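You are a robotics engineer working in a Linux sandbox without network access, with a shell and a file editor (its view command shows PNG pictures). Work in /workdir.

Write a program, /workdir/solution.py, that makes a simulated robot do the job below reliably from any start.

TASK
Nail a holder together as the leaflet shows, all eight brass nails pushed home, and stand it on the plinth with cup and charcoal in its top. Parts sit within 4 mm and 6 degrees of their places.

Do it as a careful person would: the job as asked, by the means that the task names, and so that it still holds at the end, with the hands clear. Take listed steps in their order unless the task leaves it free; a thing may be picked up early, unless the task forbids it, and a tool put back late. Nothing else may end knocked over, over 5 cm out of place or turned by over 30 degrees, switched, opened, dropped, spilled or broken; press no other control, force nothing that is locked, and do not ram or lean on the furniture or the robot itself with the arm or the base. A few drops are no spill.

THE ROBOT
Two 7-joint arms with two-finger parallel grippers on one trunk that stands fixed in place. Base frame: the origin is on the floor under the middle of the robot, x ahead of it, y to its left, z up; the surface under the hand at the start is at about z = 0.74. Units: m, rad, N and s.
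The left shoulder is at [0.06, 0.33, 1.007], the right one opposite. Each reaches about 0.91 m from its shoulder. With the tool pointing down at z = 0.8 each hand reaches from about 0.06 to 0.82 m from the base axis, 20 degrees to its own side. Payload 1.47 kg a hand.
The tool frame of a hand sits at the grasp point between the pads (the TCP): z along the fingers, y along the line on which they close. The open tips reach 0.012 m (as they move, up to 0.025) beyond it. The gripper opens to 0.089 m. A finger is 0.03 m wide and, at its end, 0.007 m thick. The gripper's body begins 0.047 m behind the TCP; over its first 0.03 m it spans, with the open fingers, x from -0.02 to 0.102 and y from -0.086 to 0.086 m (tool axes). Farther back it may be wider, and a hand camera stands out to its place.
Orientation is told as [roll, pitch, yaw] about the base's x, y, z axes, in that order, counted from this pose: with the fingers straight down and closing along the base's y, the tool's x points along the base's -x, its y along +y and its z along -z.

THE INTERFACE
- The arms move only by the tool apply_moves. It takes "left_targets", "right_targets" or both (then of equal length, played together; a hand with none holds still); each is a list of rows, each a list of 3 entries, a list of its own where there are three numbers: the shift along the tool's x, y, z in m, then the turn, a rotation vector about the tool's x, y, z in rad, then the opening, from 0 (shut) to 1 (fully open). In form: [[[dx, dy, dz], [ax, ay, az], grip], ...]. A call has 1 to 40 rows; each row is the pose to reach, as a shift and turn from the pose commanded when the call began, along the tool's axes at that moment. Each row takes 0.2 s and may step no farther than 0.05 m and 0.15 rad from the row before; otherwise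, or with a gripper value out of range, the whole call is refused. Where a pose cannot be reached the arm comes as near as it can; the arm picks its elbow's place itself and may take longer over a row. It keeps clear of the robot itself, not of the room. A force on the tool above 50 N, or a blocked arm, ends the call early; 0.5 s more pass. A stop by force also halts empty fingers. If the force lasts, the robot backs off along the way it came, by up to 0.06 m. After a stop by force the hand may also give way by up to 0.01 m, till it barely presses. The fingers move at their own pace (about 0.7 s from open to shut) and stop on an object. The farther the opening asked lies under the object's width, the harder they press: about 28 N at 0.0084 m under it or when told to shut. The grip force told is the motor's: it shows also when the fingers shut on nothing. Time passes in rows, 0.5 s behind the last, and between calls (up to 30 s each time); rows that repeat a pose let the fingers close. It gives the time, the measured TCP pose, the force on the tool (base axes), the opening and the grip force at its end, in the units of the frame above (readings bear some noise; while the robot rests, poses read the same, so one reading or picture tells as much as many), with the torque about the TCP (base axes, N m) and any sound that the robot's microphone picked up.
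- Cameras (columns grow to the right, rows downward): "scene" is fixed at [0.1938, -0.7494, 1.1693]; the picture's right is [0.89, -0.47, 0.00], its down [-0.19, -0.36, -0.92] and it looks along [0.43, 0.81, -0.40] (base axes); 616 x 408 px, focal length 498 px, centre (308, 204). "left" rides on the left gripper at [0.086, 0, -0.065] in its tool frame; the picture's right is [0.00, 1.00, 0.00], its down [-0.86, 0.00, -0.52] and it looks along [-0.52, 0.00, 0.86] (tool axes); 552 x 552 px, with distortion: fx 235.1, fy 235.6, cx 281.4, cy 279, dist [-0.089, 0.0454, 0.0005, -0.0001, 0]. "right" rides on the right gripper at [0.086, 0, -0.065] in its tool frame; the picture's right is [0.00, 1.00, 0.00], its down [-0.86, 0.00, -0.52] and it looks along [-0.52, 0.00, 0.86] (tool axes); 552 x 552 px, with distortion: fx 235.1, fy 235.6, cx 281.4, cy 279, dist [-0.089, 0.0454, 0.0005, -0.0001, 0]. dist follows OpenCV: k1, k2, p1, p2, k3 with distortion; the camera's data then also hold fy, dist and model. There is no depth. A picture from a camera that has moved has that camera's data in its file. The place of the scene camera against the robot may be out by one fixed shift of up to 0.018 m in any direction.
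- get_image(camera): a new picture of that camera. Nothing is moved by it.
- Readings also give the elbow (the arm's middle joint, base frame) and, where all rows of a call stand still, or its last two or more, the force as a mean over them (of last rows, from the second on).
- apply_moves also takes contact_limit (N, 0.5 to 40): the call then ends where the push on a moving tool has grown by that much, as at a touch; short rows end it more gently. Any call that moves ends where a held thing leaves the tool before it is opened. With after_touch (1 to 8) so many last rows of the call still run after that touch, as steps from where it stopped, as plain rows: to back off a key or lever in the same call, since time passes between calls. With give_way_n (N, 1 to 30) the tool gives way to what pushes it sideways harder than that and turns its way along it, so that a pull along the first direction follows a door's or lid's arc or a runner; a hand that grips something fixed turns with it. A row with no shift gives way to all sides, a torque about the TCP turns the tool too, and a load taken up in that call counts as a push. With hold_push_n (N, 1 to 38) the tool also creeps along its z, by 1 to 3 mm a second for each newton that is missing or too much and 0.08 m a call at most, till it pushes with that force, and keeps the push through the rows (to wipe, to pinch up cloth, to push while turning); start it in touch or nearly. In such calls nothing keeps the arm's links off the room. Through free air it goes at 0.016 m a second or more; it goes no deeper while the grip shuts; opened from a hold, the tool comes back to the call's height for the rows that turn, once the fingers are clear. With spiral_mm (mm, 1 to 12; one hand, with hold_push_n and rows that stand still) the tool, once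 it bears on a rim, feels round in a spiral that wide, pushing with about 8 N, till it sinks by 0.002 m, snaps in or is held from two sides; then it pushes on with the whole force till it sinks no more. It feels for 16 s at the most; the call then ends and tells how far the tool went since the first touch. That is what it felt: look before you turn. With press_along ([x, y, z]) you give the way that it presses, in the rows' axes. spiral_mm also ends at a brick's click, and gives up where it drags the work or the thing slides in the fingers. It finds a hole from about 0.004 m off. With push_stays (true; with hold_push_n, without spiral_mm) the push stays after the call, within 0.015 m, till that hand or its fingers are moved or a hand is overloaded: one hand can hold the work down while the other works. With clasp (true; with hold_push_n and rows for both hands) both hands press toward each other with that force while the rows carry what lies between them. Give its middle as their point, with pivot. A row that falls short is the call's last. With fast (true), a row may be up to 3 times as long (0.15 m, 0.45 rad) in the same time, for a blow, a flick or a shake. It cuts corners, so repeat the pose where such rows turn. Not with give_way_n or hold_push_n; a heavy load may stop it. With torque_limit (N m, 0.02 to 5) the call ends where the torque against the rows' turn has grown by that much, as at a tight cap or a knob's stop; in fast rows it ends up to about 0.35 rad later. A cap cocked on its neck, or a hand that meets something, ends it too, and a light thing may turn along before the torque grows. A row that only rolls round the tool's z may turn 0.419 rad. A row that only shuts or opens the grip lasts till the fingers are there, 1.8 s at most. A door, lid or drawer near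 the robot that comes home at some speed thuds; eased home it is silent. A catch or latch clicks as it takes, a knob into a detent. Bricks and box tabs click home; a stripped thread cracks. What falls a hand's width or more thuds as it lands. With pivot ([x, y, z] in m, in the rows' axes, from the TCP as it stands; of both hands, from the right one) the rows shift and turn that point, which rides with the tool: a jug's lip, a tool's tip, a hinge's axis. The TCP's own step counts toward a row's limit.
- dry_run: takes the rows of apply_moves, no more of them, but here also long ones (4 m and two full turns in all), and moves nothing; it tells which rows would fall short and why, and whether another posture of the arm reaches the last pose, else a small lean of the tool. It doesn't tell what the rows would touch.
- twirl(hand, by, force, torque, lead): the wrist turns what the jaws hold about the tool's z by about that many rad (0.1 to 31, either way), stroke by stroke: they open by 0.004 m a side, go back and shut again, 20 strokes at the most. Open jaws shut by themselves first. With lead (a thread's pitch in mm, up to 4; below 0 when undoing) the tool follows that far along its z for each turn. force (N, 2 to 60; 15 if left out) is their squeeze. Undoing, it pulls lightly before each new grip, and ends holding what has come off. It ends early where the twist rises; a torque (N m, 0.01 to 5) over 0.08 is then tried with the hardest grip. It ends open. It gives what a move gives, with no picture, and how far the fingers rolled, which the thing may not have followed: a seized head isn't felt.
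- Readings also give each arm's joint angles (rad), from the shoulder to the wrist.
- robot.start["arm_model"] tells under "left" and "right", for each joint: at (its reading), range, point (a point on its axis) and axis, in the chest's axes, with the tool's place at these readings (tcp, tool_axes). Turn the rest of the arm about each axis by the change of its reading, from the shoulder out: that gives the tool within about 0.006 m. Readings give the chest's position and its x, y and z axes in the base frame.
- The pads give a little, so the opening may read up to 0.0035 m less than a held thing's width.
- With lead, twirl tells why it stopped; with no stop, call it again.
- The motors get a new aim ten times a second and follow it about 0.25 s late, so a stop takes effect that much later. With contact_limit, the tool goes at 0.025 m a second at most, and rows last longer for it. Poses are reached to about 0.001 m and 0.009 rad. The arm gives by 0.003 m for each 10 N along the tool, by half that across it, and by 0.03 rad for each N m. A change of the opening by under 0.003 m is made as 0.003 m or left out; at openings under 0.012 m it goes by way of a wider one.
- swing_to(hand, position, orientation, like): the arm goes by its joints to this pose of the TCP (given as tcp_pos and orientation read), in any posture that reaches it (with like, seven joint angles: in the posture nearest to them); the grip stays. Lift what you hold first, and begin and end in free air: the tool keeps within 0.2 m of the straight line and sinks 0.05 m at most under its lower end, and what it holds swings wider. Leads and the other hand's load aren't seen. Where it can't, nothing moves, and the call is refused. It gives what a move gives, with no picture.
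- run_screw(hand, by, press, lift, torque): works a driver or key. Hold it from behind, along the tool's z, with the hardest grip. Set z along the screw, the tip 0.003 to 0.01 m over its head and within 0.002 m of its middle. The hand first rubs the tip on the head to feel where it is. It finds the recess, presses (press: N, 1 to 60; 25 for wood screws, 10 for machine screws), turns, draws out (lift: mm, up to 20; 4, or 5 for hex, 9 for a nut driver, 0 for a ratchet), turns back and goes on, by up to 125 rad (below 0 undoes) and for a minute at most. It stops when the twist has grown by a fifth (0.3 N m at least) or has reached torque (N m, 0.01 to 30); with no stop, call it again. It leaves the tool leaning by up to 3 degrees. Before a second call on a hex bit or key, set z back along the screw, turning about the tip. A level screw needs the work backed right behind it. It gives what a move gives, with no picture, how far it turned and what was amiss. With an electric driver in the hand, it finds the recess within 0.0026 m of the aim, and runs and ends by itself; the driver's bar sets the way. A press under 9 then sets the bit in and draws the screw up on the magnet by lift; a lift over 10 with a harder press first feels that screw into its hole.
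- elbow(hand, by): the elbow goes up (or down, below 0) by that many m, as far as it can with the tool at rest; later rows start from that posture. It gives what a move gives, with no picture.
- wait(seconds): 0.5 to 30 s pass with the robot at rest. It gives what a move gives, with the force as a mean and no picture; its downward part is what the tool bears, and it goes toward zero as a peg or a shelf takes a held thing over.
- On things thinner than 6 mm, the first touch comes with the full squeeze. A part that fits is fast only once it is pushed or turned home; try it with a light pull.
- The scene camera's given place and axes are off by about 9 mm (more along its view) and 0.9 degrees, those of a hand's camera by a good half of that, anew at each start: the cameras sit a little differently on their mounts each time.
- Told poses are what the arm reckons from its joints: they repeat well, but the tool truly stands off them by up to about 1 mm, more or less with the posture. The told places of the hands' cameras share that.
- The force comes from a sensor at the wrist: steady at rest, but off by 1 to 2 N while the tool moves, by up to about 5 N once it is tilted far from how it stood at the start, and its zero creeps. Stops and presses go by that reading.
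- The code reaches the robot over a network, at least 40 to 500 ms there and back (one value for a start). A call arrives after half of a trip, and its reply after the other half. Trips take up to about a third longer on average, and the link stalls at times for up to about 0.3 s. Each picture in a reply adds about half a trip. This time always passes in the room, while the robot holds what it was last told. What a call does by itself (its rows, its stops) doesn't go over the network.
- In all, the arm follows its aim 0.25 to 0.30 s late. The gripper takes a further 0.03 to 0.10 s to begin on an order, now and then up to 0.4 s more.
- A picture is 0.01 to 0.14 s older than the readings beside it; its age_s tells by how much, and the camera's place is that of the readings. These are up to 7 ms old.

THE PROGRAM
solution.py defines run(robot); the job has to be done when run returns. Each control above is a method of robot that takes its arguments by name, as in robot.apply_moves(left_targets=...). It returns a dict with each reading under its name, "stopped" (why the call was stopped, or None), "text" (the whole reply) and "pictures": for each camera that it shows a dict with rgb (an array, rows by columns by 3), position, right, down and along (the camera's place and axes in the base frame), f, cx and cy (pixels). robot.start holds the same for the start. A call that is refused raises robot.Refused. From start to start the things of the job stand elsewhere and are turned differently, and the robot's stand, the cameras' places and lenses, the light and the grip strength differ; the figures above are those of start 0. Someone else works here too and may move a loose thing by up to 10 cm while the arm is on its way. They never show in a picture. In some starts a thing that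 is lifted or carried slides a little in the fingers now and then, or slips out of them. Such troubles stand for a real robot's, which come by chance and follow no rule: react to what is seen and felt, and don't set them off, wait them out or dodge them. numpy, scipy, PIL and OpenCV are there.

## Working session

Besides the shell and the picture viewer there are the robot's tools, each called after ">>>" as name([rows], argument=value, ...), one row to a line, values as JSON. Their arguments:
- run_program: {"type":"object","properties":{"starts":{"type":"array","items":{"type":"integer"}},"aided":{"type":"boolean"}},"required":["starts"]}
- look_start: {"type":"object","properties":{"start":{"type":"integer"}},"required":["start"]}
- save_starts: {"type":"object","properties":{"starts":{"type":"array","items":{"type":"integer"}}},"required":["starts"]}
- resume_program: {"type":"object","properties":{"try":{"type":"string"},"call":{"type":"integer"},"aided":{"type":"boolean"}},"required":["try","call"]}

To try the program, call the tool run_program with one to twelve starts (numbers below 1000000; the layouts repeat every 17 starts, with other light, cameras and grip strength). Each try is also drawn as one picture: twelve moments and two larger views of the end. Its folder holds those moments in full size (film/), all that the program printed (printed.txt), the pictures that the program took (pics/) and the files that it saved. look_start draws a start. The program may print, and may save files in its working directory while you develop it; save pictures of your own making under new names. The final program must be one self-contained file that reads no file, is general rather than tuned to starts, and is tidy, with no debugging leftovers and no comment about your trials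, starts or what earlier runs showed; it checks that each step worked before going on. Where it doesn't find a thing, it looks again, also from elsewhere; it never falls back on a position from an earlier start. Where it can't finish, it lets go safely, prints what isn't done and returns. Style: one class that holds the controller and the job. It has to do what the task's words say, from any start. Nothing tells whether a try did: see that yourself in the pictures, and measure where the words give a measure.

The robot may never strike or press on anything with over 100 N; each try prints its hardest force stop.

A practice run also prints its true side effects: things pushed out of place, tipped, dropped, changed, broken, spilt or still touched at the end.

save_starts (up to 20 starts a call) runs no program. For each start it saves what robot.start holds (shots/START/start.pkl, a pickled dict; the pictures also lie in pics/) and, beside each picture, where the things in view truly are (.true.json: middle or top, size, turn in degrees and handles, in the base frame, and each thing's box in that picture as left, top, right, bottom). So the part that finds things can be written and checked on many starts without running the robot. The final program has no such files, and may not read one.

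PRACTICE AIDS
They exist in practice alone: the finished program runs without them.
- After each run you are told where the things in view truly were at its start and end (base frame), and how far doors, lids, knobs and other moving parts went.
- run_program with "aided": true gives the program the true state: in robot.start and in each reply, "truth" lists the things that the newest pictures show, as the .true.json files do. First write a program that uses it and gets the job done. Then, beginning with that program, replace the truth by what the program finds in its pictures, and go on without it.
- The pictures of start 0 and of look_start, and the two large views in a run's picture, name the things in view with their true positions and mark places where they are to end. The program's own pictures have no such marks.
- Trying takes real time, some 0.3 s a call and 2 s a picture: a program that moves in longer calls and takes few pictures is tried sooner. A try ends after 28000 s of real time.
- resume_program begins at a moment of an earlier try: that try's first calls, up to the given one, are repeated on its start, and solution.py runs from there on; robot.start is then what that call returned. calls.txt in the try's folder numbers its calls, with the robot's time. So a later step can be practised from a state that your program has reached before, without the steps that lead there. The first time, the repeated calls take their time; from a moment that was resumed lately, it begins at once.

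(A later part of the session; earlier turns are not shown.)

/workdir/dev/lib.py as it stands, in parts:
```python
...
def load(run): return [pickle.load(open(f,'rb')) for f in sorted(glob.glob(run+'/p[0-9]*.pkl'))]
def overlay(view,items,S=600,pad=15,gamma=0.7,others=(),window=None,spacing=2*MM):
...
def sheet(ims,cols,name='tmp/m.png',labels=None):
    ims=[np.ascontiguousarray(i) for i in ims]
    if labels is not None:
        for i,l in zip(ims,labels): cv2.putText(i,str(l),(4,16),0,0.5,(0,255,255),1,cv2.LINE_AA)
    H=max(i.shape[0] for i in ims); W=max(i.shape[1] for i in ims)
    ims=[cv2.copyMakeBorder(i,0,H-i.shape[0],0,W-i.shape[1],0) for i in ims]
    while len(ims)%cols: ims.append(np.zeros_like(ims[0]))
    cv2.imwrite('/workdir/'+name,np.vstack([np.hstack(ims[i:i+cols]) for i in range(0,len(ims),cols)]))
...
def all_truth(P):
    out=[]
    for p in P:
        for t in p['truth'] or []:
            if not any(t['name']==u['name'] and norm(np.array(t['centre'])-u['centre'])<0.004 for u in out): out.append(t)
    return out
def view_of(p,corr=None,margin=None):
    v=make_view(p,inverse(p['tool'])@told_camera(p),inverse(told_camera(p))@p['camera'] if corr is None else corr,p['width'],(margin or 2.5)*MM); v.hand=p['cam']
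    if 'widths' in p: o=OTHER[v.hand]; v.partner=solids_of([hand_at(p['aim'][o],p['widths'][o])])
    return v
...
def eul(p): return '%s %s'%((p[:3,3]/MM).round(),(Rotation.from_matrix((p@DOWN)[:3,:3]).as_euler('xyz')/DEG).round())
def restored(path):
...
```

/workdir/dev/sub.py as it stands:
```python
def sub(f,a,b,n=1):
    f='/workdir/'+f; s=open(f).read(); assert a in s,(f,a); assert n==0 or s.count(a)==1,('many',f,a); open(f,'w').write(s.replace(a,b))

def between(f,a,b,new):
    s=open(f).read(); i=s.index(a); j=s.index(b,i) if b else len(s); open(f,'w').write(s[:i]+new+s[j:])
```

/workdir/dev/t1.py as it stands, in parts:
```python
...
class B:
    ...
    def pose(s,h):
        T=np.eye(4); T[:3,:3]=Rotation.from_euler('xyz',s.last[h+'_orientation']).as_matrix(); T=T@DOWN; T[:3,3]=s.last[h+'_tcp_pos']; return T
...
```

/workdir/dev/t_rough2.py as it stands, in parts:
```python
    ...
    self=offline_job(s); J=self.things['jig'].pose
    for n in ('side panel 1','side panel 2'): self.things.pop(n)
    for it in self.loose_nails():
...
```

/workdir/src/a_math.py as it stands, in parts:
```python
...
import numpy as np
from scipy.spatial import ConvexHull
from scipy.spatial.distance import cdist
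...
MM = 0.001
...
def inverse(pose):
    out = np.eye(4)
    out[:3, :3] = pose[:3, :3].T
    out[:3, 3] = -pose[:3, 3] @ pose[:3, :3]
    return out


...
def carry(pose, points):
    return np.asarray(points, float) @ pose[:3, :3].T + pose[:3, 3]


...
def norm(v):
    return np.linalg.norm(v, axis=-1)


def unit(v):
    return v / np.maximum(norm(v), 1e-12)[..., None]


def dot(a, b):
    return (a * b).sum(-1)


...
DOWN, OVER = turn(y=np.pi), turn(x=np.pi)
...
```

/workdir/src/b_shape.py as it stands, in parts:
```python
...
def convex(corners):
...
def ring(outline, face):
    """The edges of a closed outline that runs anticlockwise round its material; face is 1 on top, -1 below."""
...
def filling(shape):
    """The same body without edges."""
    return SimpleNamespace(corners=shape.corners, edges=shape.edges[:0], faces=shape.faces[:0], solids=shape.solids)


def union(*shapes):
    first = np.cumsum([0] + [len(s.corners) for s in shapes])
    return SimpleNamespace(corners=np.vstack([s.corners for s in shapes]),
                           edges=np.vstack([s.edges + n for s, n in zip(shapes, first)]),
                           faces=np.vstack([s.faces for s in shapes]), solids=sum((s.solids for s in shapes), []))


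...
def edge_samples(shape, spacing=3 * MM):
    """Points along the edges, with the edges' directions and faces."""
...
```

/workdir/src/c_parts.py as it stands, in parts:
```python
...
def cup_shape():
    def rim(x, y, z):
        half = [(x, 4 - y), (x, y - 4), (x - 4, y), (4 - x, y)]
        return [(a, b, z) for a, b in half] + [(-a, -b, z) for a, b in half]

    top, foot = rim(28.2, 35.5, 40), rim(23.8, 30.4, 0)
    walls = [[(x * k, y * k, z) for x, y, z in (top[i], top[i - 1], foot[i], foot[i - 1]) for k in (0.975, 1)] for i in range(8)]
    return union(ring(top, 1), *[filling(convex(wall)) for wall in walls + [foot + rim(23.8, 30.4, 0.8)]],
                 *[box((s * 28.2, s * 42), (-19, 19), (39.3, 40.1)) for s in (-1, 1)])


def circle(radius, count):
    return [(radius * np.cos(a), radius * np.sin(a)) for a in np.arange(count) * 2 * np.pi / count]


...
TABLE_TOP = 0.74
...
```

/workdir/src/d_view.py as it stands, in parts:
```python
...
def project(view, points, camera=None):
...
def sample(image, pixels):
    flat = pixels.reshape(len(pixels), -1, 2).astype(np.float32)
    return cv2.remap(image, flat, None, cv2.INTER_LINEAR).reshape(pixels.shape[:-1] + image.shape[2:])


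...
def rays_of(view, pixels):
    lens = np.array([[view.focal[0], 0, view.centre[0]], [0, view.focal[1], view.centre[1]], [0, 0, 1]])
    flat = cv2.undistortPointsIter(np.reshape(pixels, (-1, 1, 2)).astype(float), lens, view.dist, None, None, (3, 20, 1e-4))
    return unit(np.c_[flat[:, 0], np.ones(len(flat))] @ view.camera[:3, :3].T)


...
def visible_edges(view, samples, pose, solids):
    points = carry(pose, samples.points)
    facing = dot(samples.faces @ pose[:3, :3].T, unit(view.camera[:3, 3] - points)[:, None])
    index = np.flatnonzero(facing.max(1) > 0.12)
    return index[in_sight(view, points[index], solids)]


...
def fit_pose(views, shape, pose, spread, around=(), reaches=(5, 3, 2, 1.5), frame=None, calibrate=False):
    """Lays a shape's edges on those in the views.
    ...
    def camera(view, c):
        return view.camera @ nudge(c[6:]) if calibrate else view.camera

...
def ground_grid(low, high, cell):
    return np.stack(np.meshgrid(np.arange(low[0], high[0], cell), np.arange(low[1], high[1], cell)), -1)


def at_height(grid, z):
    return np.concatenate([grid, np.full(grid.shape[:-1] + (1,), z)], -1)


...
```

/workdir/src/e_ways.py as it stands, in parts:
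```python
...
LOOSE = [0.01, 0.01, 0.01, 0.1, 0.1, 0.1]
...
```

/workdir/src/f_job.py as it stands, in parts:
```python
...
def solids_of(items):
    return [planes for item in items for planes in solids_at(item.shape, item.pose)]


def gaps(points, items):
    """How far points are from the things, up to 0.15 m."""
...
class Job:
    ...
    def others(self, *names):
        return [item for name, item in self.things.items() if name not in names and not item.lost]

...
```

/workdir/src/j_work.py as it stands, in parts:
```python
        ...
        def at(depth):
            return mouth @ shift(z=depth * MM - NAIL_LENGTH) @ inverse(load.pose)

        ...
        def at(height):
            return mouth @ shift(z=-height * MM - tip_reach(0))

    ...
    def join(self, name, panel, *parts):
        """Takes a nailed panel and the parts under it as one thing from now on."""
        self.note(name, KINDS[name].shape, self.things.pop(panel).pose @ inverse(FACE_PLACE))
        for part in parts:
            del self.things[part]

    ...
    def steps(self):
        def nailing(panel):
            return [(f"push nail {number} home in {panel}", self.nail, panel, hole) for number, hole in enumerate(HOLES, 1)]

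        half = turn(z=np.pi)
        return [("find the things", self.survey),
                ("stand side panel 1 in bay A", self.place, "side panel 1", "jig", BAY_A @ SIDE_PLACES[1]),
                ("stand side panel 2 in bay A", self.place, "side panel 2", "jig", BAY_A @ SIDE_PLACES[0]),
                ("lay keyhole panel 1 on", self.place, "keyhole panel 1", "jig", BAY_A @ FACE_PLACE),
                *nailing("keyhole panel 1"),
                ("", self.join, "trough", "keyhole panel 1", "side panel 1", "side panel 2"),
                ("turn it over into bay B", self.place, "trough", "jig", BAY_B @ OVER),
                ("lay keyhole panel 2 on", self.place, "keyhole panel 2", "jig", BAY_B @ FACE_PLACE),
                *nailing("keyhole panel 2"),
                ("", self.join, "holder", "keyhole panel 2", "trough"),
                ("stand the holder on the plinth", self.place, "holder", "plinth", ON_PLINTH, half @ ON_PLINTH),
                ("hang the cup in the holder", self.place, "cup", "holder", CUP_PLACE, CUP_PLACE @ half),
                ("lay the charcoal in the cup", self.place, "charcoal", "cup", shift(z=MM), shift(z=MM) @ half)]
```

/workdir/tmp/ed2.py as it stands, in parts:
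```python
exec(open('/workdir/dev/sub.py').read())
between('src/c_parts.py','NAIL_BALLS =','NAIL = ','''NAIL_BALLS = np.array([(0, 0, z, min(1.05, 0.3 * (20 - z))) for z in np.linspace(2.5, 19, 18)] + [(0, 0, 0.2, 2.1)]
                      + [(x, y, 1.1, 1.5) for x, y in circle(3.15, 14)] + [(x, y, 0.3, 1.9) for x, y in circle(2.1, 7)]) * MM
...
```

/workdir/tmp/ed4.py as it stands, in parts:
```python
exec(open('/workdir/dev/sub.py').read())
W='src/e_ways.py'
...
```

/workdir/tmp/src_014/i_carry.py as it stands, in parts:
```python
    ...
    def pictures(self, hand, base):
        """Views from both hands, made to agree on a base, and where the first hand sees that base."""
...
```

```bash
cd /workdir && cat > src/e_fallen.py <<'E'


# Fallen things in pictures. They may lie in any way, so their edges are first found in space.

def edge_planes(view, items):
    """For each pixel, the normal of the plane through the eye and the edge there, at most 1 long. Known edges are left out."""
    gx, gy = cv2.Sobel(view.tone, -1, 1, 0) / 8, cv2.Sobel(view.tone, -1, 0, 1) / 8
    xx, yy, xy = (cv2.GaussianBlur(dot(a, b), (0, 0), 0.8) for a, b in ((gx, gx), (gy, gy), (gx, gy)))
    angle, strength = np.arctan2(2 * xy, xx - yy) / 2, np.hypot(xx - yy, 2 * xy)
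    strength /= cv2.dilate(xx + yy, np.ones((5, 5))) + 0.001
    solids = solids_of(items)
    for item in items:
        samples = edge_samples(item.shape, max(item.size / 300, MM))
        for pixel in project(view, carry(item.pose, samples.points[visible_edges(view, samples, item.pose, solids)])):
            cv2.circle(strength, tuple(pixel.round().astype(int).tolist()), 2, 0, -1)
    pixels = ground_grid((0, 0), angle.shape[::-1], 1)
    normals = unit(np.cross(rays_of(view, pixels), rays_of(view, pixels + np.dstack([-np.sin(angle), np.cos(angle)]))))
    return (normals.reshape(angle.shape + (3,)) * strength[..., None]).astype(np.float32)


def edge_cloud(views, items, low, high, cell):
    """Points in free air at which the views agree on an edge, and the directions of these edges."""
    planes, cloud = [edge_planes(view, items) * view.free[..., None] for view in views], []
    for z in TABLE_TOP + np.arange(4 * MM, 0.2, cell):
        points = at_height(ground_grid(low, high, cell), z).reshape(-1, 3)
        pixels = [np.clip(project(view, points).round().astype(int), 0, np.subtract(view.free.shape[::-1], 1)) for view in views]
        normals = np.stack([image[at[:, 1], at[:, 0]] for image, at in zip(planes, pixels)], 1)
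        keep = dot(normals, normals).sum(1) > 1.2
        keep[keep] = gaps(points[keep], items) > 3 * MM
        points, normals = points[keep], normals[keep]
        spread, axes = np.linalg.eigh(normals.transpose(0, 2, 1) @ normals)
        cloud.append(np.c_[points, axes[:, :, 0], spread[:, 2] + 2 * np.minimum(spread[:, 1], 0.2) - 100 * spread[:, 0]])
    cloud = np.vstack(cloud)
    return cloud[np.argsort(-cloud[:, 6])]
E
cat > tmp/t.py <<'E'
exec(open('/workdir/dev/lib.py').read())
self=restored('runs/017_start2/state0025.pkl')
P=load('runs/017_start2'); print(len(P))
c=np.array([.47,.40])
idx=[i for i,p in enumerate(P) if i>13 and norm(p['camera'][:2,3]-c)<0.2]
print([(i,(P[i]['camera'][:3,3]*100).round()) for i in idx])
print([t for t in P[14]['truth'] if 'side' in t['name']])
E
python3 tmp/t.py
```

```text
59
[(14, array([47., 48., 98.])), (15, array([49., 40., 99.])), (16, array([44., 34., 98.])), (23, array([ 55.,  23., 100.])), (24, array([ 43.,  53., 101.])), (25, array([ 57.,  52., 103.])), (29, array([47., 48., 98.])), (30, array([ 48.,  43., 101.])), (31, array([47., 33., 98.])), (37, array([56., 23., 99.])), (38, array([48., 30., 98.])), (39, array([ 53.,  54., 103.])), (40, array([ 52.,  48., 107.])), (44, array([42., 47., 98.])), (45, array([49., 40., 99.])), (46, array([47., 33., 98.])), (53, array([ 50.,  31., 101.])), (54, array([ 42.,  53., 101.])), (55, array([ 52.,  50., 104.]))]
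[{'name': 'drilled side panel', 'centre': [0.462, 0.413, 0.76], 'size': [0.152, 0.066, 0.008], 'yaw': -95.0, 'tilt': 144, 'foot_top_z': [0.734, 0.785]}, {'name': 'drilled side panel', 'centre': [0.366, 0.443, 0.78], 'size': [0.152, 0.066, 0.008], 'yaw': -72.0, 'tilt': 90, 'foot_top_z': [0.743, 0.818]}]
```

```bash
cd /workdir && cat > src/e_fallen.py <<'E'


# Fallen things in pictures. They may lie in any way, so their edges are first found in space.

def edge_planes(view, items):
    """For each pixel, the normal of the plane through the eye and the edge there, at most 1 long. Known edges are left out."""
    gx, gy = cv2.Sobel(view.tone, -1, 1, 0) / 8, cv2.Sobel(view.tone, -1, 0, 1) / 8
    xx, yy, xy = (cv2.GaussianBlur(dot(a, b), (0, 0), 0.8) for a, b in ((gx, gx), (gy, gy), (gx, gy)))
    angle = np.arctan2(2 * xy, xx - yy) / 2
    strength = view.free * np.hypot(xx - yy, 2 * xy) / (cv2.dilate(xx + yy, np.ones((5, 5))) + 0.001)
    for item in items:
        samples = edge_samples(item.shape, max(item.size / 300, MM))
        for pixel in project(view, carry(item.pose, samples.points[visible_edges(view, samples, item.pose, solids_of(items))])):
            cv2.circle(strength, pixel.round().astype(int).tolist(), 2, 0, -1)
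    pixels = ground_grid((0, 0), angle.shape[::-1], 1)
    normals = unit(np.cross(rays_of(view, pixels), rays_of(view, pixels + np.dstack([-np.sin(angle), np.cos(angle)]))))
    return (normals.reshape(angle.shape + (3,)) * np.sqrt(strength)[..., None]).astype(np.float32)


def edge_cloud(views, items, low, high):
    """Points in free air at which the views agree on an edge, and the directions of these edges."""
    planes, cloud = [edge_planes(view, items) for view in views], []
    for z in TABLE_TOP + np.arange(4, 190, 3) * MM:
        points = at_height(ground_grid(low, high, 2 * MM), z)
        normals = np.stack([sample(image, project(view, points)) / (1 + (norm(points - view.camera[:3, 3])[..., None] / 0.4) ** 8)
                            for view, image in zip(views, planes)], 2)
        votes = dot(normals, normals).sum(2)
        points, normals, votes = points[votes > 1.5], normals[votes > 1.5], votes[votes > 1.5]
        spread, axes = np.linalg.eigh(normals.transpose(0, 2, 1) @ normals)
        cloud.append(np.c_[points, axes[:, :, 0], votes - 100 * spread[:, 0]][gaps(points, items) > 3 * MM])
    cloud = np.vstack(cloud)
    cloud = cloud[np.argsort(-cloud[:, 6])[:3000]]
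    return cloud[:, :3], cloud[:, 3:6]
E
cat > tmp/t.py <<'E'
exec(open('/workdir/dev/lib.py').read())
self=restored('runs/017_start2/state0025.pkl')
P=load('runs/017_start2')
c=np.array([.47,.40])
V=[view_of(P[i]) for i in (14,15,16,24,38)]
ims=[]
for drop in (['side panel 1'],['side panel 1','keyhole panel 1','side panel 2']):
    t=time.time(); pts,d=edge_cloud(V,self.others(*drop),c-0.2,c+0.2); print(time.time()-t,len(pts))
    im=np.zeros((900,600,3),np.uint8)
    for k,(p,e) in list(enumerate(zip(pts,d)))[::-1]:
        col=(255,255,255) if k<500 else (0,255,0) if k<1500 else (0,0,255)
        for f in (lambda q:((q[1]-c[1]+.2)*1500,(q[0]-c[0]+.2)*1500),lambda q:((q[0]-c[0]+.2)*1500,899-(q[2]-.74)*1500)):
            cv2.line(im,tuple(map(int,f(p-e*MM))),tuple(map(int,f(p+e*MM))),col,1)
    ims.append(im)
sheet(ims,2)
E
python3 tmp/t.py
```

```text
4.016847848892212 3000
3.626185178756714 3000
```

View /workdir/tmp/m.png

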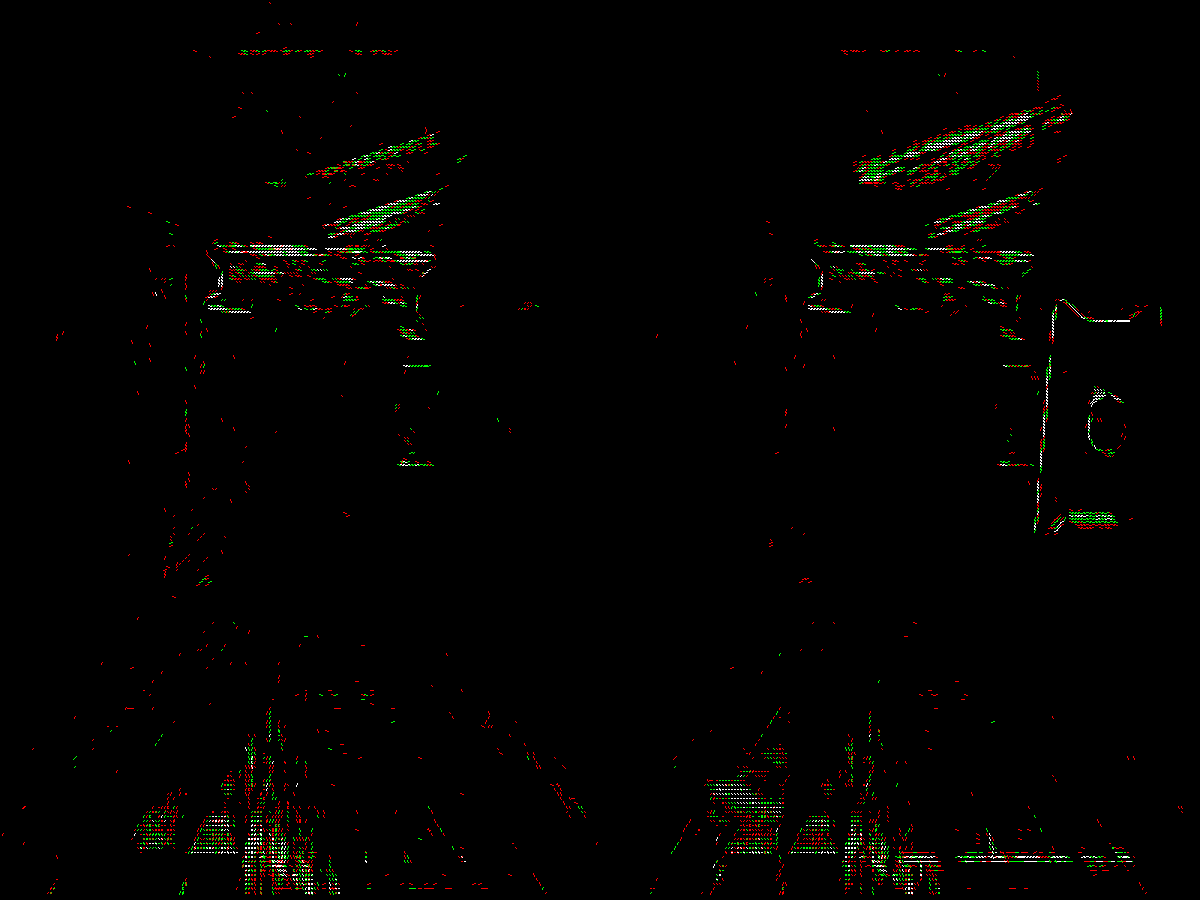

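```bash
cd /workdir && python3 - <<'E'
exec(open('/workdir/dev/sub.py').read())
f='src/e_fallen.py'
s=open(f).read()
s=s[:s.index('def edge_cloud')]+'''def edge_cloud(views, planes, items, low, high):
    """Points in free air at which the views agree on an edge, and the directions of these edges."""
    cloud = []
    for z in TABLE_TOP + np.arange(4, 190, 3) * MM:
        points = at_height(ground_grid(low, high, 2 * MM), z)
        normals = np.stack([sample(image, project(view, points)) / (1 + (norm(points - view.camera[:3, 3])[..., None] / 0.4) ** 8)
                            for view, image in zip(views, planes)], 2)
        votes = dot(normals, normals).sum(2)
        points, normals, votes = points[votes > 1.5], normals[votes > 1.5], votes[votes > 1.5]
        spread, axes = np.linalg.eigh(normals.transpose(0, 2, 1) @ normals)
        cloud.append(np.c_[points, axes[:, :, 0], votes - 100 * spread[:, 0]][gaps(points, items) > 3 * MM])
    cloud = np.vstack(cloud)
    cloud = cloud[np.argsort(-cloud[:, 6])[:2000]]
    return cloud[:, :3], cloud[:, 3:6]


def poses_from(rotations, positions):
    poses = np.tile(np.eye(4), (len(positions), 1, 1))
    poses[:, :3, :3], poses[:, :3, 3] = rotations, positions
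    return poses


def frames_on(points, directions, count, chance):
    """Poses on edges chosen by chance, with x along the edge."""
    pick = chance.integers(len(points), size=count)
    x = directions[pick] * chance.choice((-1, 1), (count, 1))
    y = unit(np.cross(x, chance.normal(size=(count, 3))))
    return poses_from(np.stack([x, y, np.cross(x, y)], 2), points[pick])


def search_fallen(views, shape, items, low, high, chance):
    """The likeliest poses of a shape that lies in any way among the known things, between two corners."""
    planes = [edge_planes(view, items) for view in views]
    maps = [distance_transform_edt(norm(image) < 0.75, return_indices=True) for image in planes]
    maps = [np.dstack([unit(image)[tuple(index)], distance]).astype(np.float32) for image, (distance, index) in zip(planes, maps)]
    cloud, samples = edge_cloud(views, planes, items, low, high), edge_samples(shape)
    if not len(cloud[0]):
        return []
    few = np.linspace(0, len(samples.points) - 1, 90).astype(int)

    def merits(poses, blur):
        turned = poses[:, :3, :3].transpose(0, 2, 1)
        points, along = samples.points[few] @ turned + poses[:, None, :3, 3], samples.along[few] @ turned
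        seen = [sample(image, project(view, points)) for view, image in zip(views, maps)]
        hits = sum(norm(at[..., :3]) * np.exp(-(at[..., 3] / blur) ** 2 - (dot(at[..., :3], along) / (0.1 + 0.02 * blur)) ** 2) for at in seen)
        upper = np.einsum("mfk,nk->nmf", samples.faces[few], poses[:, 2, :3]).max(2) > 0
        return (hits * upper - len(views) * (points[..., 2] < TABLE_TOP - blur * MM)).mean(1)

    kept = []
    for _ in range(16):
        poses = frames_on(*cloud, 4000, chance) @ np.linalg.inv(frames_on(samples.points, samples.along, 4000, chance))
        kept += list(poses[np.argsort(-merits(poses, 8))[:16]])
    for blur in (8, 7, 6, 5, 4, 4, 3, 3, 2.5, 2.5, 2, 2):
        steps = chance.normal(0, blur * MM / 2, (len(kept), 30, 6)) * np.linspace(0, 1.4, 30)[:, None]
        steps = steps.reshape(-1, 6)
        poses = np.repeat(kept, 30, 0) @ poses_from(Rotation.from_rotvec(steps[:, 3:] / shape.size * 2).as_matrix(), steps[:, :3])
        merit = merits(poses, blur).reshape(-1, 30)
        kept = [poses[30 * i + merit[i].argmax()] for i in np.argsort(-merit.max(1))[:int(0.8 * len(kept))]]
    return kept
'''
open(f,'w').write(s)
sub('src/a_math.py','from scipy.spatial import ConvexHull','from scipy.ndimage import distance_transform_edt\nfrom scipy.spatial import ConvexHull')
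E
cat > tmp/t.py <<'E'
exec(open('/workdir/dev/lib.py').read())
self=restored('runs/017_start2/state0025.pkl')
P=load('runs/017_start2')
c=np.array([.47,.40])
ims=[]
for idx,drop,c in (((14,15,16,24,38),'side panel 1',c),((15,16,23,24,25),'side panel 1',c),((15,16,23,24,25),'keyhole panel 1',c),(range(1,13),'cup',None),(range(1,13),'charcoal',None)):
    V=[view_of(P[i]) for i in idx]; it=self.things[drop]; O=self.others(drop)
    if c is None: c=it.pose[:2,3]
    t=time.time(); K=search_fallen(V,it.shape,O,c-0.2,c+0.2,self.chance); print(drop,time.time()-t,len(K),eul(it.pose@DOWN))
    F=[fit_pose(V,it.shape,k,LOOSE,solids_of(O),(4,3,2,1.5))[:2] for k in K[:8]]
    for k,(p,a) in zip(K,F): print('  ',eul(k@DOWN),eul(p@DOWN),round(a,2),round(gaps(carry(p,it.shape.corners),O).min()/MM,1))
    ims.append(overlay(min(V,key=lambda v:norm(v.camera[:2,3]-c)),[(it.shape,max(F,key=lambda f:f[1])[0])],300))
sheet(ims,5)
E
python3 tmp/t.py
```

```text
Traceback (most recent call last):
  File "/workdir/tmp/t.py", line 9, in <module>
    t=time.time(); K=search_fallen(V,it.shape,O,c-0.2,c+0.2,self.chance); print(drop,time.time()-t,len(K),eul(it.pose@DOWN))
                     ~~~~~~~~~~~~~^^^^^^^^^^^^^^^^^^^^^^^^^^^^^^^^^^^^^^
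  File "<string>", line 735, in search_fallen
AttributeError: 'types.SimpleNamespace' object has no attribute 'size'
```

View /workdir/tmp/m.png

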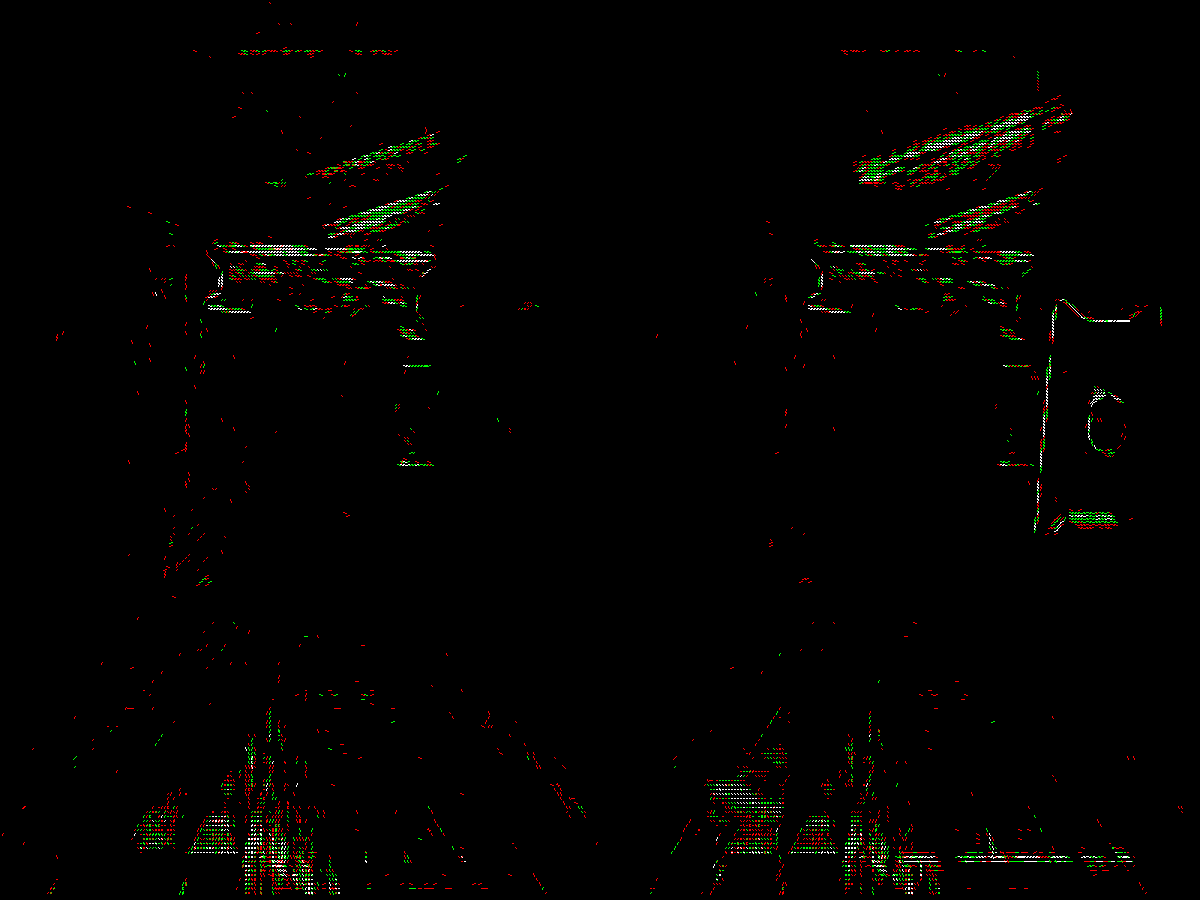

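```bash
cd /workdir && sed -i 's|steps\[:, 3:\] / shape.size \* 2|steps[:, 3:] / norm(shape.corners).mean() * 1.5|' src/e_fallen.py && python3 tmp/t.py
```

```text
side panel 1 11.108092784881592 16 [412. 458. 781.] [  0.  -4. 108.]
   [461. 414. 759.] [127.  -2.  85.] [461. 413. 760.] [127.  -2.  84.] 0.8 -0.4
   [461. 414. 760.] [128.  -2.  85.] [461. 413. 760.] [127.  -2.  84.] 0.8 -0.4
   [461. 414. 761.] [126.  -1.  85.] [461. 413. 760.] [127.  -2.  84.] 0.8 -0.4
   [461. 414. 759.] [125.  -3.  84.] [461. 413. 760.] [127.  -2.  84.] 0.8 -0.4
   [461. 413. 762.] [-54.  -2.  85.] [461. 413. 760.] [-53.  -2.  84.] 0.8 -0.4
   [461. 413. 762.] [-52.  -2.  84.] [461. 413. 760.] [-53.  -2.  84.] 0.8 -0.4
   [461. 413. 763.] [-52.  -2.  84.] [461. 413. 760.] [-53.  -2.  84.] 0.8 -0.4
   [461. 414. 758.] [124.  -3.  84.] [461. 413. 760.] [127.  -2.  84.] 0.8 -0.4
side panel 1 10.593497276306152 16 [412. 458. 781.] [  0.  -4. 108.]
   [461. 413. 760.] [125.  -2.  85.] [461. 413. 761.] [127.  -2.  84.] 0.73 0.3
   [461. 413. 759.] [125.  -4.  84.] [461. 413. 761.] [127.  -2.  84.] 0.73 0.3
   [461. 413. 760.] [124.  -3.  85.] [461. 413. 761.] [127.  -2.  84.] 0.73 0.3
   [461. 413. 761.] [128.  -2.  85.] [461. 413. 761.] [127.  -2.  84.] 0.73 0.3
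   [461. 413. 760.] [-55.  -2.  84.] [461. 413. 761.] [-53.  -2.  84.] 0.73 0.4
   [461. 413. 761.] [-54.  -3.  85.] [461. 413. 761.] [-53.  -2.  84.] 0.73 0.3
   [461. 413. 761.] [124.  -3.  84.] [461. 413. 761.] [127.  -2.  84.] 0.73 0.3
   [461. 413. 762.] [-52.  -2.  85.] [461. 413. 761.] [-53.  -2.  84.] 0.73 0.4
keyhole panel 1 11.814062356948853 16 [549. 538. 764.] [-0. -0. -0.]
   [549. 538. 764.] [180.   1.  -1.] [549. 538. 764.] [180.  -0.  -0.] 0.81 0.8
   [551. 539. 764.] [ 0.  2. -0.] [549. 538. 764.] [-0.  0. -0.] 0.81 0.8
   [551. 538. 764.] [-180.    1.   -1.] [549. 538. 764.] [180.   0.  -0.] 0.81 0.8
   [550. 538. 767.] [180.   0.  -1.] [549. 538. 764.] [180.  -0.  -0.] 0.81 0.8
   [549. 538. 765.] [179.   1.  -0.] [549. 538. 764.] [180.  -0.  -0.] 0.81 0.8
   [550. 538. 766.] [-0.  4. -0.] [549. 538. 764.] [-0.  0. -0.] 0.81 0.8
   [550. 538. 767.] [180.   3.  -1.] [549. 538. 764.] [180.   0.  -0.] 0.81 0.8
   [549. 537. 767.] [-180.    2.   -0.] [549. 538. 764.] [180.   0.  -0.] 0.81 0.8
cup 24.67331838607788 16 [ 633. -209.  739.] [ 0. -0. 63.]
   [532. -35. 745.] [ 1. 50. 90.] [536. -36. 745.] [-4. 53. 86.] 0.25 -15.0
   [529. -35. 745.] [ 0. 49. 88.] [531. -36. 745.] [-4. 53. 86.] 0.23 -15.1
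   [499. -94. 775.] [ -4.  83. 175.] [501. -95. 778.] [-14.  83. 165.] 0.25 -0.2
   [523. -12. 745.] [ 7. 47. 95.] [524. -11. 747.] [ 6. 47. 95.] 0.27 -12.9
   [499. -95. 776.] [  27.   82. -154.] [499. -97. 777.] [  22.   81. -161.] 0.23 0.2
   [499. -90. 776.] [-33. -81.  33.] [501. -93. 776.] [-45. -81.  44.] 0.23 -2.9
   [500. -85. 776.] [-32.  82. 148.] [501. -85. 777.] [-43.  81. 135.] 0.26 -2.3
   [500. -91. 777.] [-30. -81.  30.] [501. -92. 778.] [-22. -83.  21.] 0.26 0.1
charcoal 24.57084846496582 16 [ 546. -200.  739.] [ 0. -0.  8.]
   [561.   9. 755.] [-45. -20. -23.] [559.  10. 753.] [-46. -20. -24.] 0.23 -0.8
   [558.  20. 766.] [-163.   47.  111.] [556.  21. 767.] [-165.   47.  111.] 0.27 1.2
   [396. -97. 754.] [-61.  21. 100.] [395. -97. 751.] [-63.  22. 100.] 0.22 -6.1
   [397. -92. 753.] [-29. -56.  35.] [397. -93. 752.] [-30. -56.  35.] 0.22 -6.4
   [385. -82. 764.] [-124.  -35.  -68.] [385. -82. 763.] [-124.  -35.  -69.] 0.2 -6.4
   [381. -93. 760.] [-122.  -32.  -72.] [381. -92. 757.] [-120.  -32.  -73.] 0.23 -6.0
   [382. -76. 760.] [134. -49.  53.] [381. -76. 756.] [135. -48.  53.] 0.25 -6.1
   [383. -84. 760.] [-121.   22. -102.] [381. -85. 756.] [-121.   22. -103.] 0.23 -6.7
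```

```bash
cd /workdir && cat > tmp/t2.py <<'E'
exec(open('/workdir/dev/lib.py').read())
self=restored('runs/017_start2/state0025.pkl')
P=load('runs/017_start2')
ims=[]
for i in (2,3):
    v=view_of(P[i]); pl=edge_planes(v,self.others('cup'))
    ims+=[v.rgb[:,:,::-1].astype(np.uint8), np.repeat(((norm(pl)>0.75)*255).astype(np.uint8)[...,None],3,2)]
sheet([i[:420] for i in ims],2)
E
python3 tmp/t2.py
```

```text
(no output)
```

View /workdir/tmp/m.png

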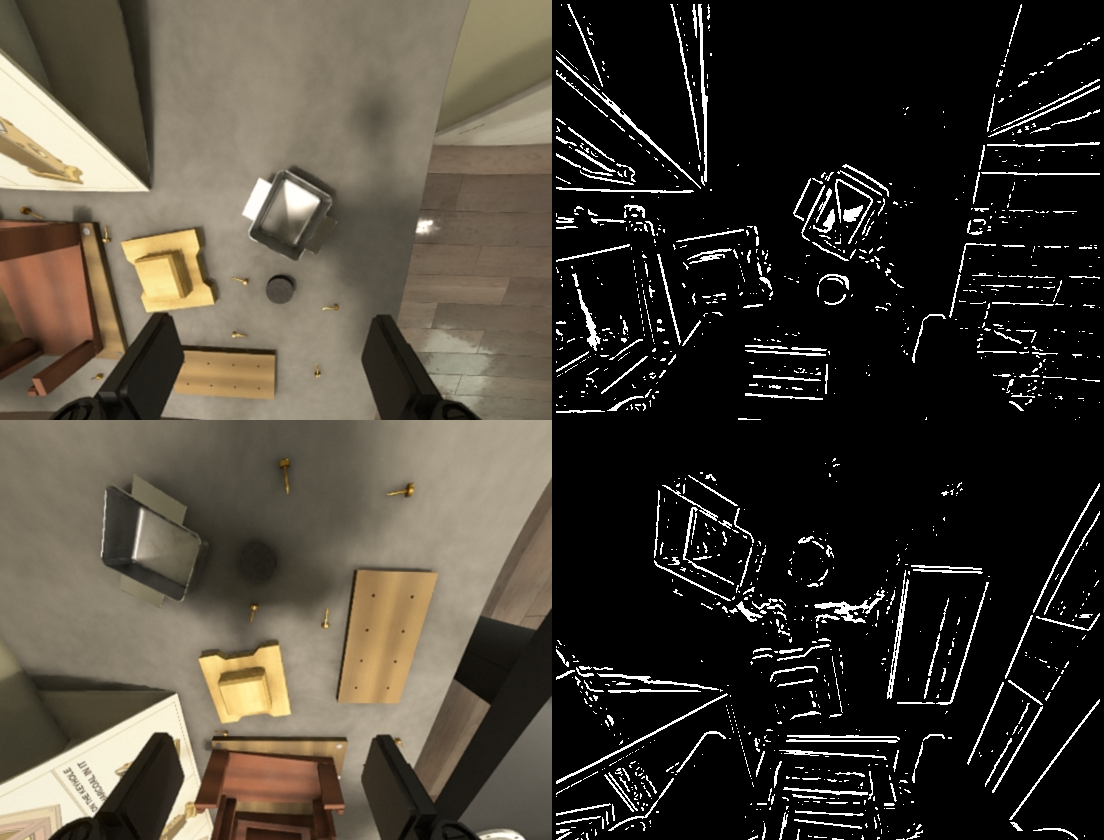

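```bash
cd /workdir && grep -h "located nail block" runs/01[5-7]_start*/log.txt; cat > tmp/t2.py <<'E'
exec(open('/workdir/dev/lib.py').read())
for s in (0,12,16,2,4,5,6,8):
    P=load('runs/017_start%d'%s)[:13]
    print(s,[(t['centre'],t['yaw']) for t in all_truth(P) if t['name']=='nail block'])
E
python3 tmp/t2.py; cat dev/t_find.py
```

```text
#26 42s located nail block 0.6263 <[461.2 -170.6 741] [-0 -0 0.1]>
#25 37s located nail block 0.6189 <[611.6 -120.5 739.7] [-0 -0 0]>
#25 38s located nail block 0.5587 <[512 -219.6 740] [0 -0 0.1]>
#25 42s located nail block 0.6579 <[411.8 -119.7 739.4] [-0 -0 0]>
#25 36s located nail block 0.6835 <[362.5 -269.8 739.5] [0 -0 0.2]>
#25 43s located nail block 0.6682 <[360.8 -242.8 740.2] [0 -0 0.1]>
#25 37s located nail block 0.6559 <[312.5 -220.2 740.4] [-0 -0 0]>
#25 38s located nail block 0.7239 <[461.3 -70.6 740.2] [-0 -0 -0.2]>
0 [([0.462, -0.17, 0.746], -90.0)]
12 [([0.612, -0.12, 0.746], -90.0)]
16 [([0.512, -0.22, 0.746], -90.0)]
2 [([0.412, -0.12, 0.746], -90.0)]
4 [([0.362, -0.27, 0.746], -90.0)]
5 [([0.361, -0.243, 0.746], -90.0)]
6 [([0.312, -0.22, 0.746], -90.0)]
8 [([0.462, -0.07, 0.746], -90.0)]
exec(open('dev/lib.py').read())
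LYING=[0.01,0.01,0.001,0.002,0.002,0.1]
for s in map(int,sys.argv[1:]):
    V,J,T=survey(s); O=true_things(T,J); known=[(JIG,J)]
    c=J[:2,3]; line='%d'%s
    for name,shape,rest,lo,hi,yaws,n,cell in [('leaflet',LEAFLET,np.eye(4),(0.05,-0.15),(0.25,0.15),np.arange(-10,11,2),1,5),
        ('face',FACE_PANEL,FACE_REST,(-0.3,0.1),(0.3,0.55),np.arange(0,360,4),2,2.5),('side',SIDE_PANEL,SIDE_REST,(-0.3,0.1),(0.3,0.55),np.arange(0,360,3),2,2.5),
        ('nail block',NAIL_BLOCK,np.eye(4),(-0.3,-0.6),(0.3,0.2),np.arange(0,180,4),1,2.5),
        ('plinth',PLINTH,np.eye(4),(-0.3,-0.6),(0.3,0.2),np.arange(0,180,5),1,2.5),('cup',CUP,np.eye(4),(-0.3,-0.6),(0.3,0.2),np.arange(0,180,5),1,2.5),('charcoal',CHARCOAL,np.eye(4),(-0.3,-0.6),(0.3,0.2),np.zeros(1),1,2)]:
        t0=time.time(); around=sum((solids_at(a,b) for a,b in known),[])
        hits=search(V,shape,shift(z=0.74)@rest,c+lo,c+hi,yaws*DEG,6*n,cell*MM); t1=time.time()
        fits=sorted([fit_pose(V,shape,p,LYING,around,reaches=(4,2,1.5))[:2]+(sc,k) for k,(sc,p) in enumerate(hits)],key=lambda f:-f[1])
        tr=[o[2] for o in O if o[0]==name]
        def err(p):
            if not tr: return 0,0
            t=min(tr,key=lambda t:norm(t[:2,3]-p[:2,3])); a=wrap(heading(p)-heading(t))
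            if name in('plinth','cup','nail block'): a=wrap(2*a)/2
            if name=='charcoal': a=0
            return norm(t[:2,3]-p[:2,3])/MM,a/DEG
        good=[f for f in fits if err(f[0])[0]<6 and abs(err(f[0])[1])<5]; bad=[f for f in fits if not any(f is g for g in good)]
        print(s,name,' '.join('%.2f(%.2f #%d e%.1f %.1f)'%(f[1],f[2],f[3],*err(f[0])) for f in good[:n]),'| bad',' '.join('%.2f(%.2f e%.0f %.0f)'%(f[1],f[2],*err(f[0])) for f in bad[:1]),'t %.1f %.1f'%(t1-t0,time.time()-t1))
        known+=[(shape,f[0]) for f in good[:n]]
```

```bash
cd /workdir && python3 - <<'E'
exec(open('/workdir/dev/sub.py').read())
f='src/e_fallen.py'
between(f,'    def merits(poses, blur):','    kept = []','''    def merits(poses, blur):
        turned, total = poses[:, :3, :3].transpose(0, 2, 1), 0
        points, along = samples.points[few] @ turned + poses[:, None, :3, 3], samples.along[few] @ turned
        for view, image in zip(views, maps):
            edge, toward = sample(image, project(view, points)), view.camera[:3, 3] - poses[:, :3, 3]
            facing = (samples.faces[few] @ (turned @ toward[..., None])[..., 0].T).max(1).T > 0
            miss = (edge[..., 3] / blur) ** 2 + (dot(edge[..., :3], along) / (0.1 + 0.02 * blur)) ** 2
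            total += (facing * norm(edge[..., :3]) * np.exp(-miss)).mean(1) / (1 + (norm(toward) / 0.35) ** 8)
        return total - 5 * (points[..., 2] < TABLE_TOP - blur * MM).mean(1)

''')
E
cat > dev/t_fallen.py <<'E'
exec(open('/workdir/dev/lib.py').read())
for s in map(int,sys.argv[1:]):
    self=restored(sorted(glob.glob('runs/017_start%d/state*.pkl'%s))[0])
    P=load('runs/017_start%d'%s)[1:13]; A=[view_of(p,self.correction[p['cam']]) for p in P]
    for drop in ('cup','charcoal','side panel 1','plinth'):
        it=self.things[drop]; O=self.others(drop); c=it.pose[:2,3]; V=sorted(A,key=lambda v:norm(v.camera[:2,3]-c))[:5]
        t=time.time(); K=search_fallen(V,it.shape,O,c-0.2,c+0.2,self.chance)
        F=[fit_pose(V,it.shape,k,LOOSE,solids_of(O),(4,3,2,1.5))[:2] for k in K]
        ok=[cdist(carry(p,it.shape.corners),carry(it.pose,it.shape.corners)).min(1).max()<0.006 for p,a in F]
        print(s,drop,round(time.time()-t),''.join('+-'[not o] for o in ok),max([round(f[1],2) for f,o in zip(F,ok) if o],default=0),max([round(f[1],2) for f,o in zip(F,ok) if not o],default=0),flush=True)
E
(OMP_NUM_THREADS=1 python3 dev/t_fallen.py 0 2 4 5 > tmp/a.txt & OMP_NUM_THREADS=1 python3 dev/t_fallen.py 6 8 12 16 > tmp/b.txt; wait); cat tmp/a.txt tmp/b.txt
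```

```text
0 cup 13 ---+---+---+++-- 0.75 0.84
0 charcoal 12 ---------------- 0 0.33
0 side panel 1 12 ---------------- 0 0.67
0 plinth 13 ++++++++++++++++ 0.83 0
2 cup 11 ---------------- 0 0.67
2 charcoal 11 ---------------- 0 0.7
2 side panel 1 12 ---------------- 0 0.72
2 plinth 13 ++++++++++++++++ 0.8 0
4 cup 12 ---------------- 0 0.49
4 charcoal 11 ---------------- 0 0.42
4 side panel 1 13 ++++++++++++---- 0.82 0.64
4 plinth 13 ++++++++++++++++ 0.82 0
5 cup 11 ---------------- 0 0.69
5 charcoal 11 ---------------- 0 0.55
5 side panel 1 12 ---------------- 0 0.51
5 plinth 13 ++++++++++++++++ 0.77 0
6 cup 13 ---------------- 0 0.63
6 charcoal 12 ++++++++++++++++ 0.73 0
6 side panel 1 13 -----------+--+- 0.82 0.58
6 plinth 13 ++++++++++++++++ 0.81 0
8 cup 11 ---------------- 0 0.42
8 charcoal 11 ---------------- 0 0.38
8 side panel 1 12 ---------------- 0 0.73
8 plinth 13 ++++++++++++++++ 0.81 0
12 cup 12 ---------------- 0 0.46
12 charcoal 11 +-++------------ 0.79 0.42
12 side panel 1 13 ++++++++++++++++ 0.65 0
12 plinth 13 ++++++++++++++++ 0.86 0
16 cup 11 ---------------- 0 0.53
16 charcoal 11 ++++++++++++++++ 0.62 0
16 side panel 1 12 ---------------- 0 0.56
16 plinth 12 ++---+++-------- 0.78 0.54
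```

```bash
cd /workdir && python3 - <<'E'
exec(open('/workdir/dev/sub.py').read())
f='src/c_parts.py'
sub(f,'''    return union(ring(top, 1), *[filling(convex(wall)) for wall in walls + [foot + rim(23.8, 30.4, 0.8)]],''','''    return union(ring(top, 1), ring(foot, -1), ring(rim(23.2, 29.6, 0.8), 1),
                 *[filling(convex(wall)) for wall in walls + [foot + rim(23.8, 30.4, 0.8)]],''')
E
cat > dev/t_fallen.py <<'E'
exec(open('/workdir/dev/lib.py').read())
ims=[]
for s in map(int,sys.argv[2:]):
    self=restored(sorted(glob.glob('runs/017_start%d/state*.pkl'%s))[0])
    P=load('runs/017_start%d'%s)[1:13]; A=[view_of(p,self.correction[p['cam']]) for p in P]
    for drop in ('cup','charcoal','side panel 1'):
        it=self.things[drop]; O=self.others(drop); c=it.pose[:2,3]; V=sorted(A,key=lambda v:norm(v.camera[:2,3]-c))[:5]
        t=time.time(); K=search_fallen(V,it.shape,O,c-0.2,c+0.2,self.chance)
        F=[fit_pose(V,it.shape,k,LOOSE,solids_of(O),(4,3,2,1.5))[:2] for k in K]
        ok=[cdist(carry(p,it.shape.corners),carry(it.pose,it.shape.corners)).min(1).max()<0.006 for p,a in F]
        print(s,drop,round(time.time()-t),''.join('+-'[not o] for o in ok),max([round(f[1],2) for f,o in zip(F,ok) if o],default=0),max([round(f[1],2) for f,o in zip(F,ok) if not o],default=0),'true',round(fit_pose(V,it.shape,it.pose,LOOSE,solids_of(O),(4,3,2,1.5))[1],2),eul(inverse(it.pose)@F[0][0]@DOWN),flush=True)
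        ims.append(overlay(V[0],[(it.shape,F[0][0])],250))
sheet(ims,6,sys.argv[1])
E
cat > dev/T <<'E'
#!/bin/bash
# T script argsA -- argsB : two processes side by side
s=$1; shift; a=(); while [ "$1" != "--" ]; do a+=("$1"); shift; done; shift
OMP_NUM_THREADS=1 python3 $s "${a[@]}" > tmp/a.txt 2>&1 & OMP_NUM_THREADS=1 python3 $s "$@" > tmp/b.txt 2>&1; wait; cat tmp/a.txt tmp/b.txt
E
chmod +x dev/T; dev/T dev/t_fallen.py tmp/m.png 0 2 4 5 -- tmp/n.png 6 8 12 16
```

```text
0 cup 14 ++++++++++++++++ 0.67 0 true 0.67 [ 1. -1.  1.] [   0.    0. -179.]
0 charcoal 12 ---------------- 0 0.33 true 0.71 [-47. 225.  84.] [169. -54.   2.]
0 side panel 1 13 ---------------- 0 0.67 true 0.86 [12. -0. 29.] [-63.  64. 120.]
2 cup 12 ---------------- 0 0.48 true 0.74 [154. 159.  88.] [-166.  -48. -172.]
2 charcoal 11 ---------------- 0 0.41 true 0.75 [-132.  141.  135.] [-126.    9. -105.]
2 side panel 1 12 ---------------- 0 0.72 true 0.8 [-2. 11.  5.] [-155.   -1.    1.]
4 cup 12 ++++++++------+- 0.8 0.56 true 0.8 [ 0. -1. -0.] [  0.  -0. 180.]
4 charcoal 11 ---------------- 0 0.42 true 0.89 [ 52. 197. 104.] [  29.   44. -151.]
4 side panel 1 12 ++++++++++++---- 0.82 0.64 true 0.82 [-0. -0. -0.] [-180.   -0.   -0.]
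5 cup 12 ----------+----+ 0.7 0.52 true 0.7 [216.  31.  89.] [ 137.  -27. -105.]
5 charcoal 11 ---------------- 0 0.51 true 0.71 [-50. 222.  77.] [157.  45.  50.]
5 side panel 1 12 ---------------- 0 0.51 true 0.89 [-32.  -3.  31.] [-144.   33.   24.]
6 cup 13 +++++++++------- 0.72 0.42 true 0.72 [0. 0. 0.] [ 1. -0. -0.]
6 charcoal 12 ++++++++++++++++ 0.73 0 true 0.73 [-0.  0. 16.] [179.   0.  68.]
6 side panel 1 13 -----------+--+- 0.82 0.58 true 0.82 [-1. 10.  1.] [19.  0.  1.]
8 cup 12 ---------------- 0 0.41 true 0.74 [ 200. -157.  102.] [127. -15. -73.]
8 charcoal 11 ---------------- 0 0.39 true 0.85 [-178.  215.  116.] [-28.  46. 134.]
8 side panel 1 12 ---------------- 0 0.73 true 0.83 [0. 7. 4.] [-163.   -3.    0.]
12 cup 12 ---------------- 0 0.39 true 0.75 [-89. 133.  93.] [-48. -21. -25.]
12 charcoal 11 --++---++--+-+-- 0.8 0.42 true 0.8 [-191.  186.   80.] [ 26. -56. -30.]
12 side panel 1 12 ++++++++++++++++ 0.65 0 true 0.65 [ 0. -0.  1.] [0. 0. 0.]
16 cup 12 ---------------- 0 0.39 true 0.67 [ 171. -195.   84.] [ 133.  -26. -177.]
16 charcoal 11 ++++++++++++++++ 0.63 0 true 0.62 [-2.  1. 18.] [-180.   -5.  176.]
16 side panel 1 12 ---------------- 0 0.56 true 0.69 [-5.  2. 21.] [-154.  -25.  -10.]
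```

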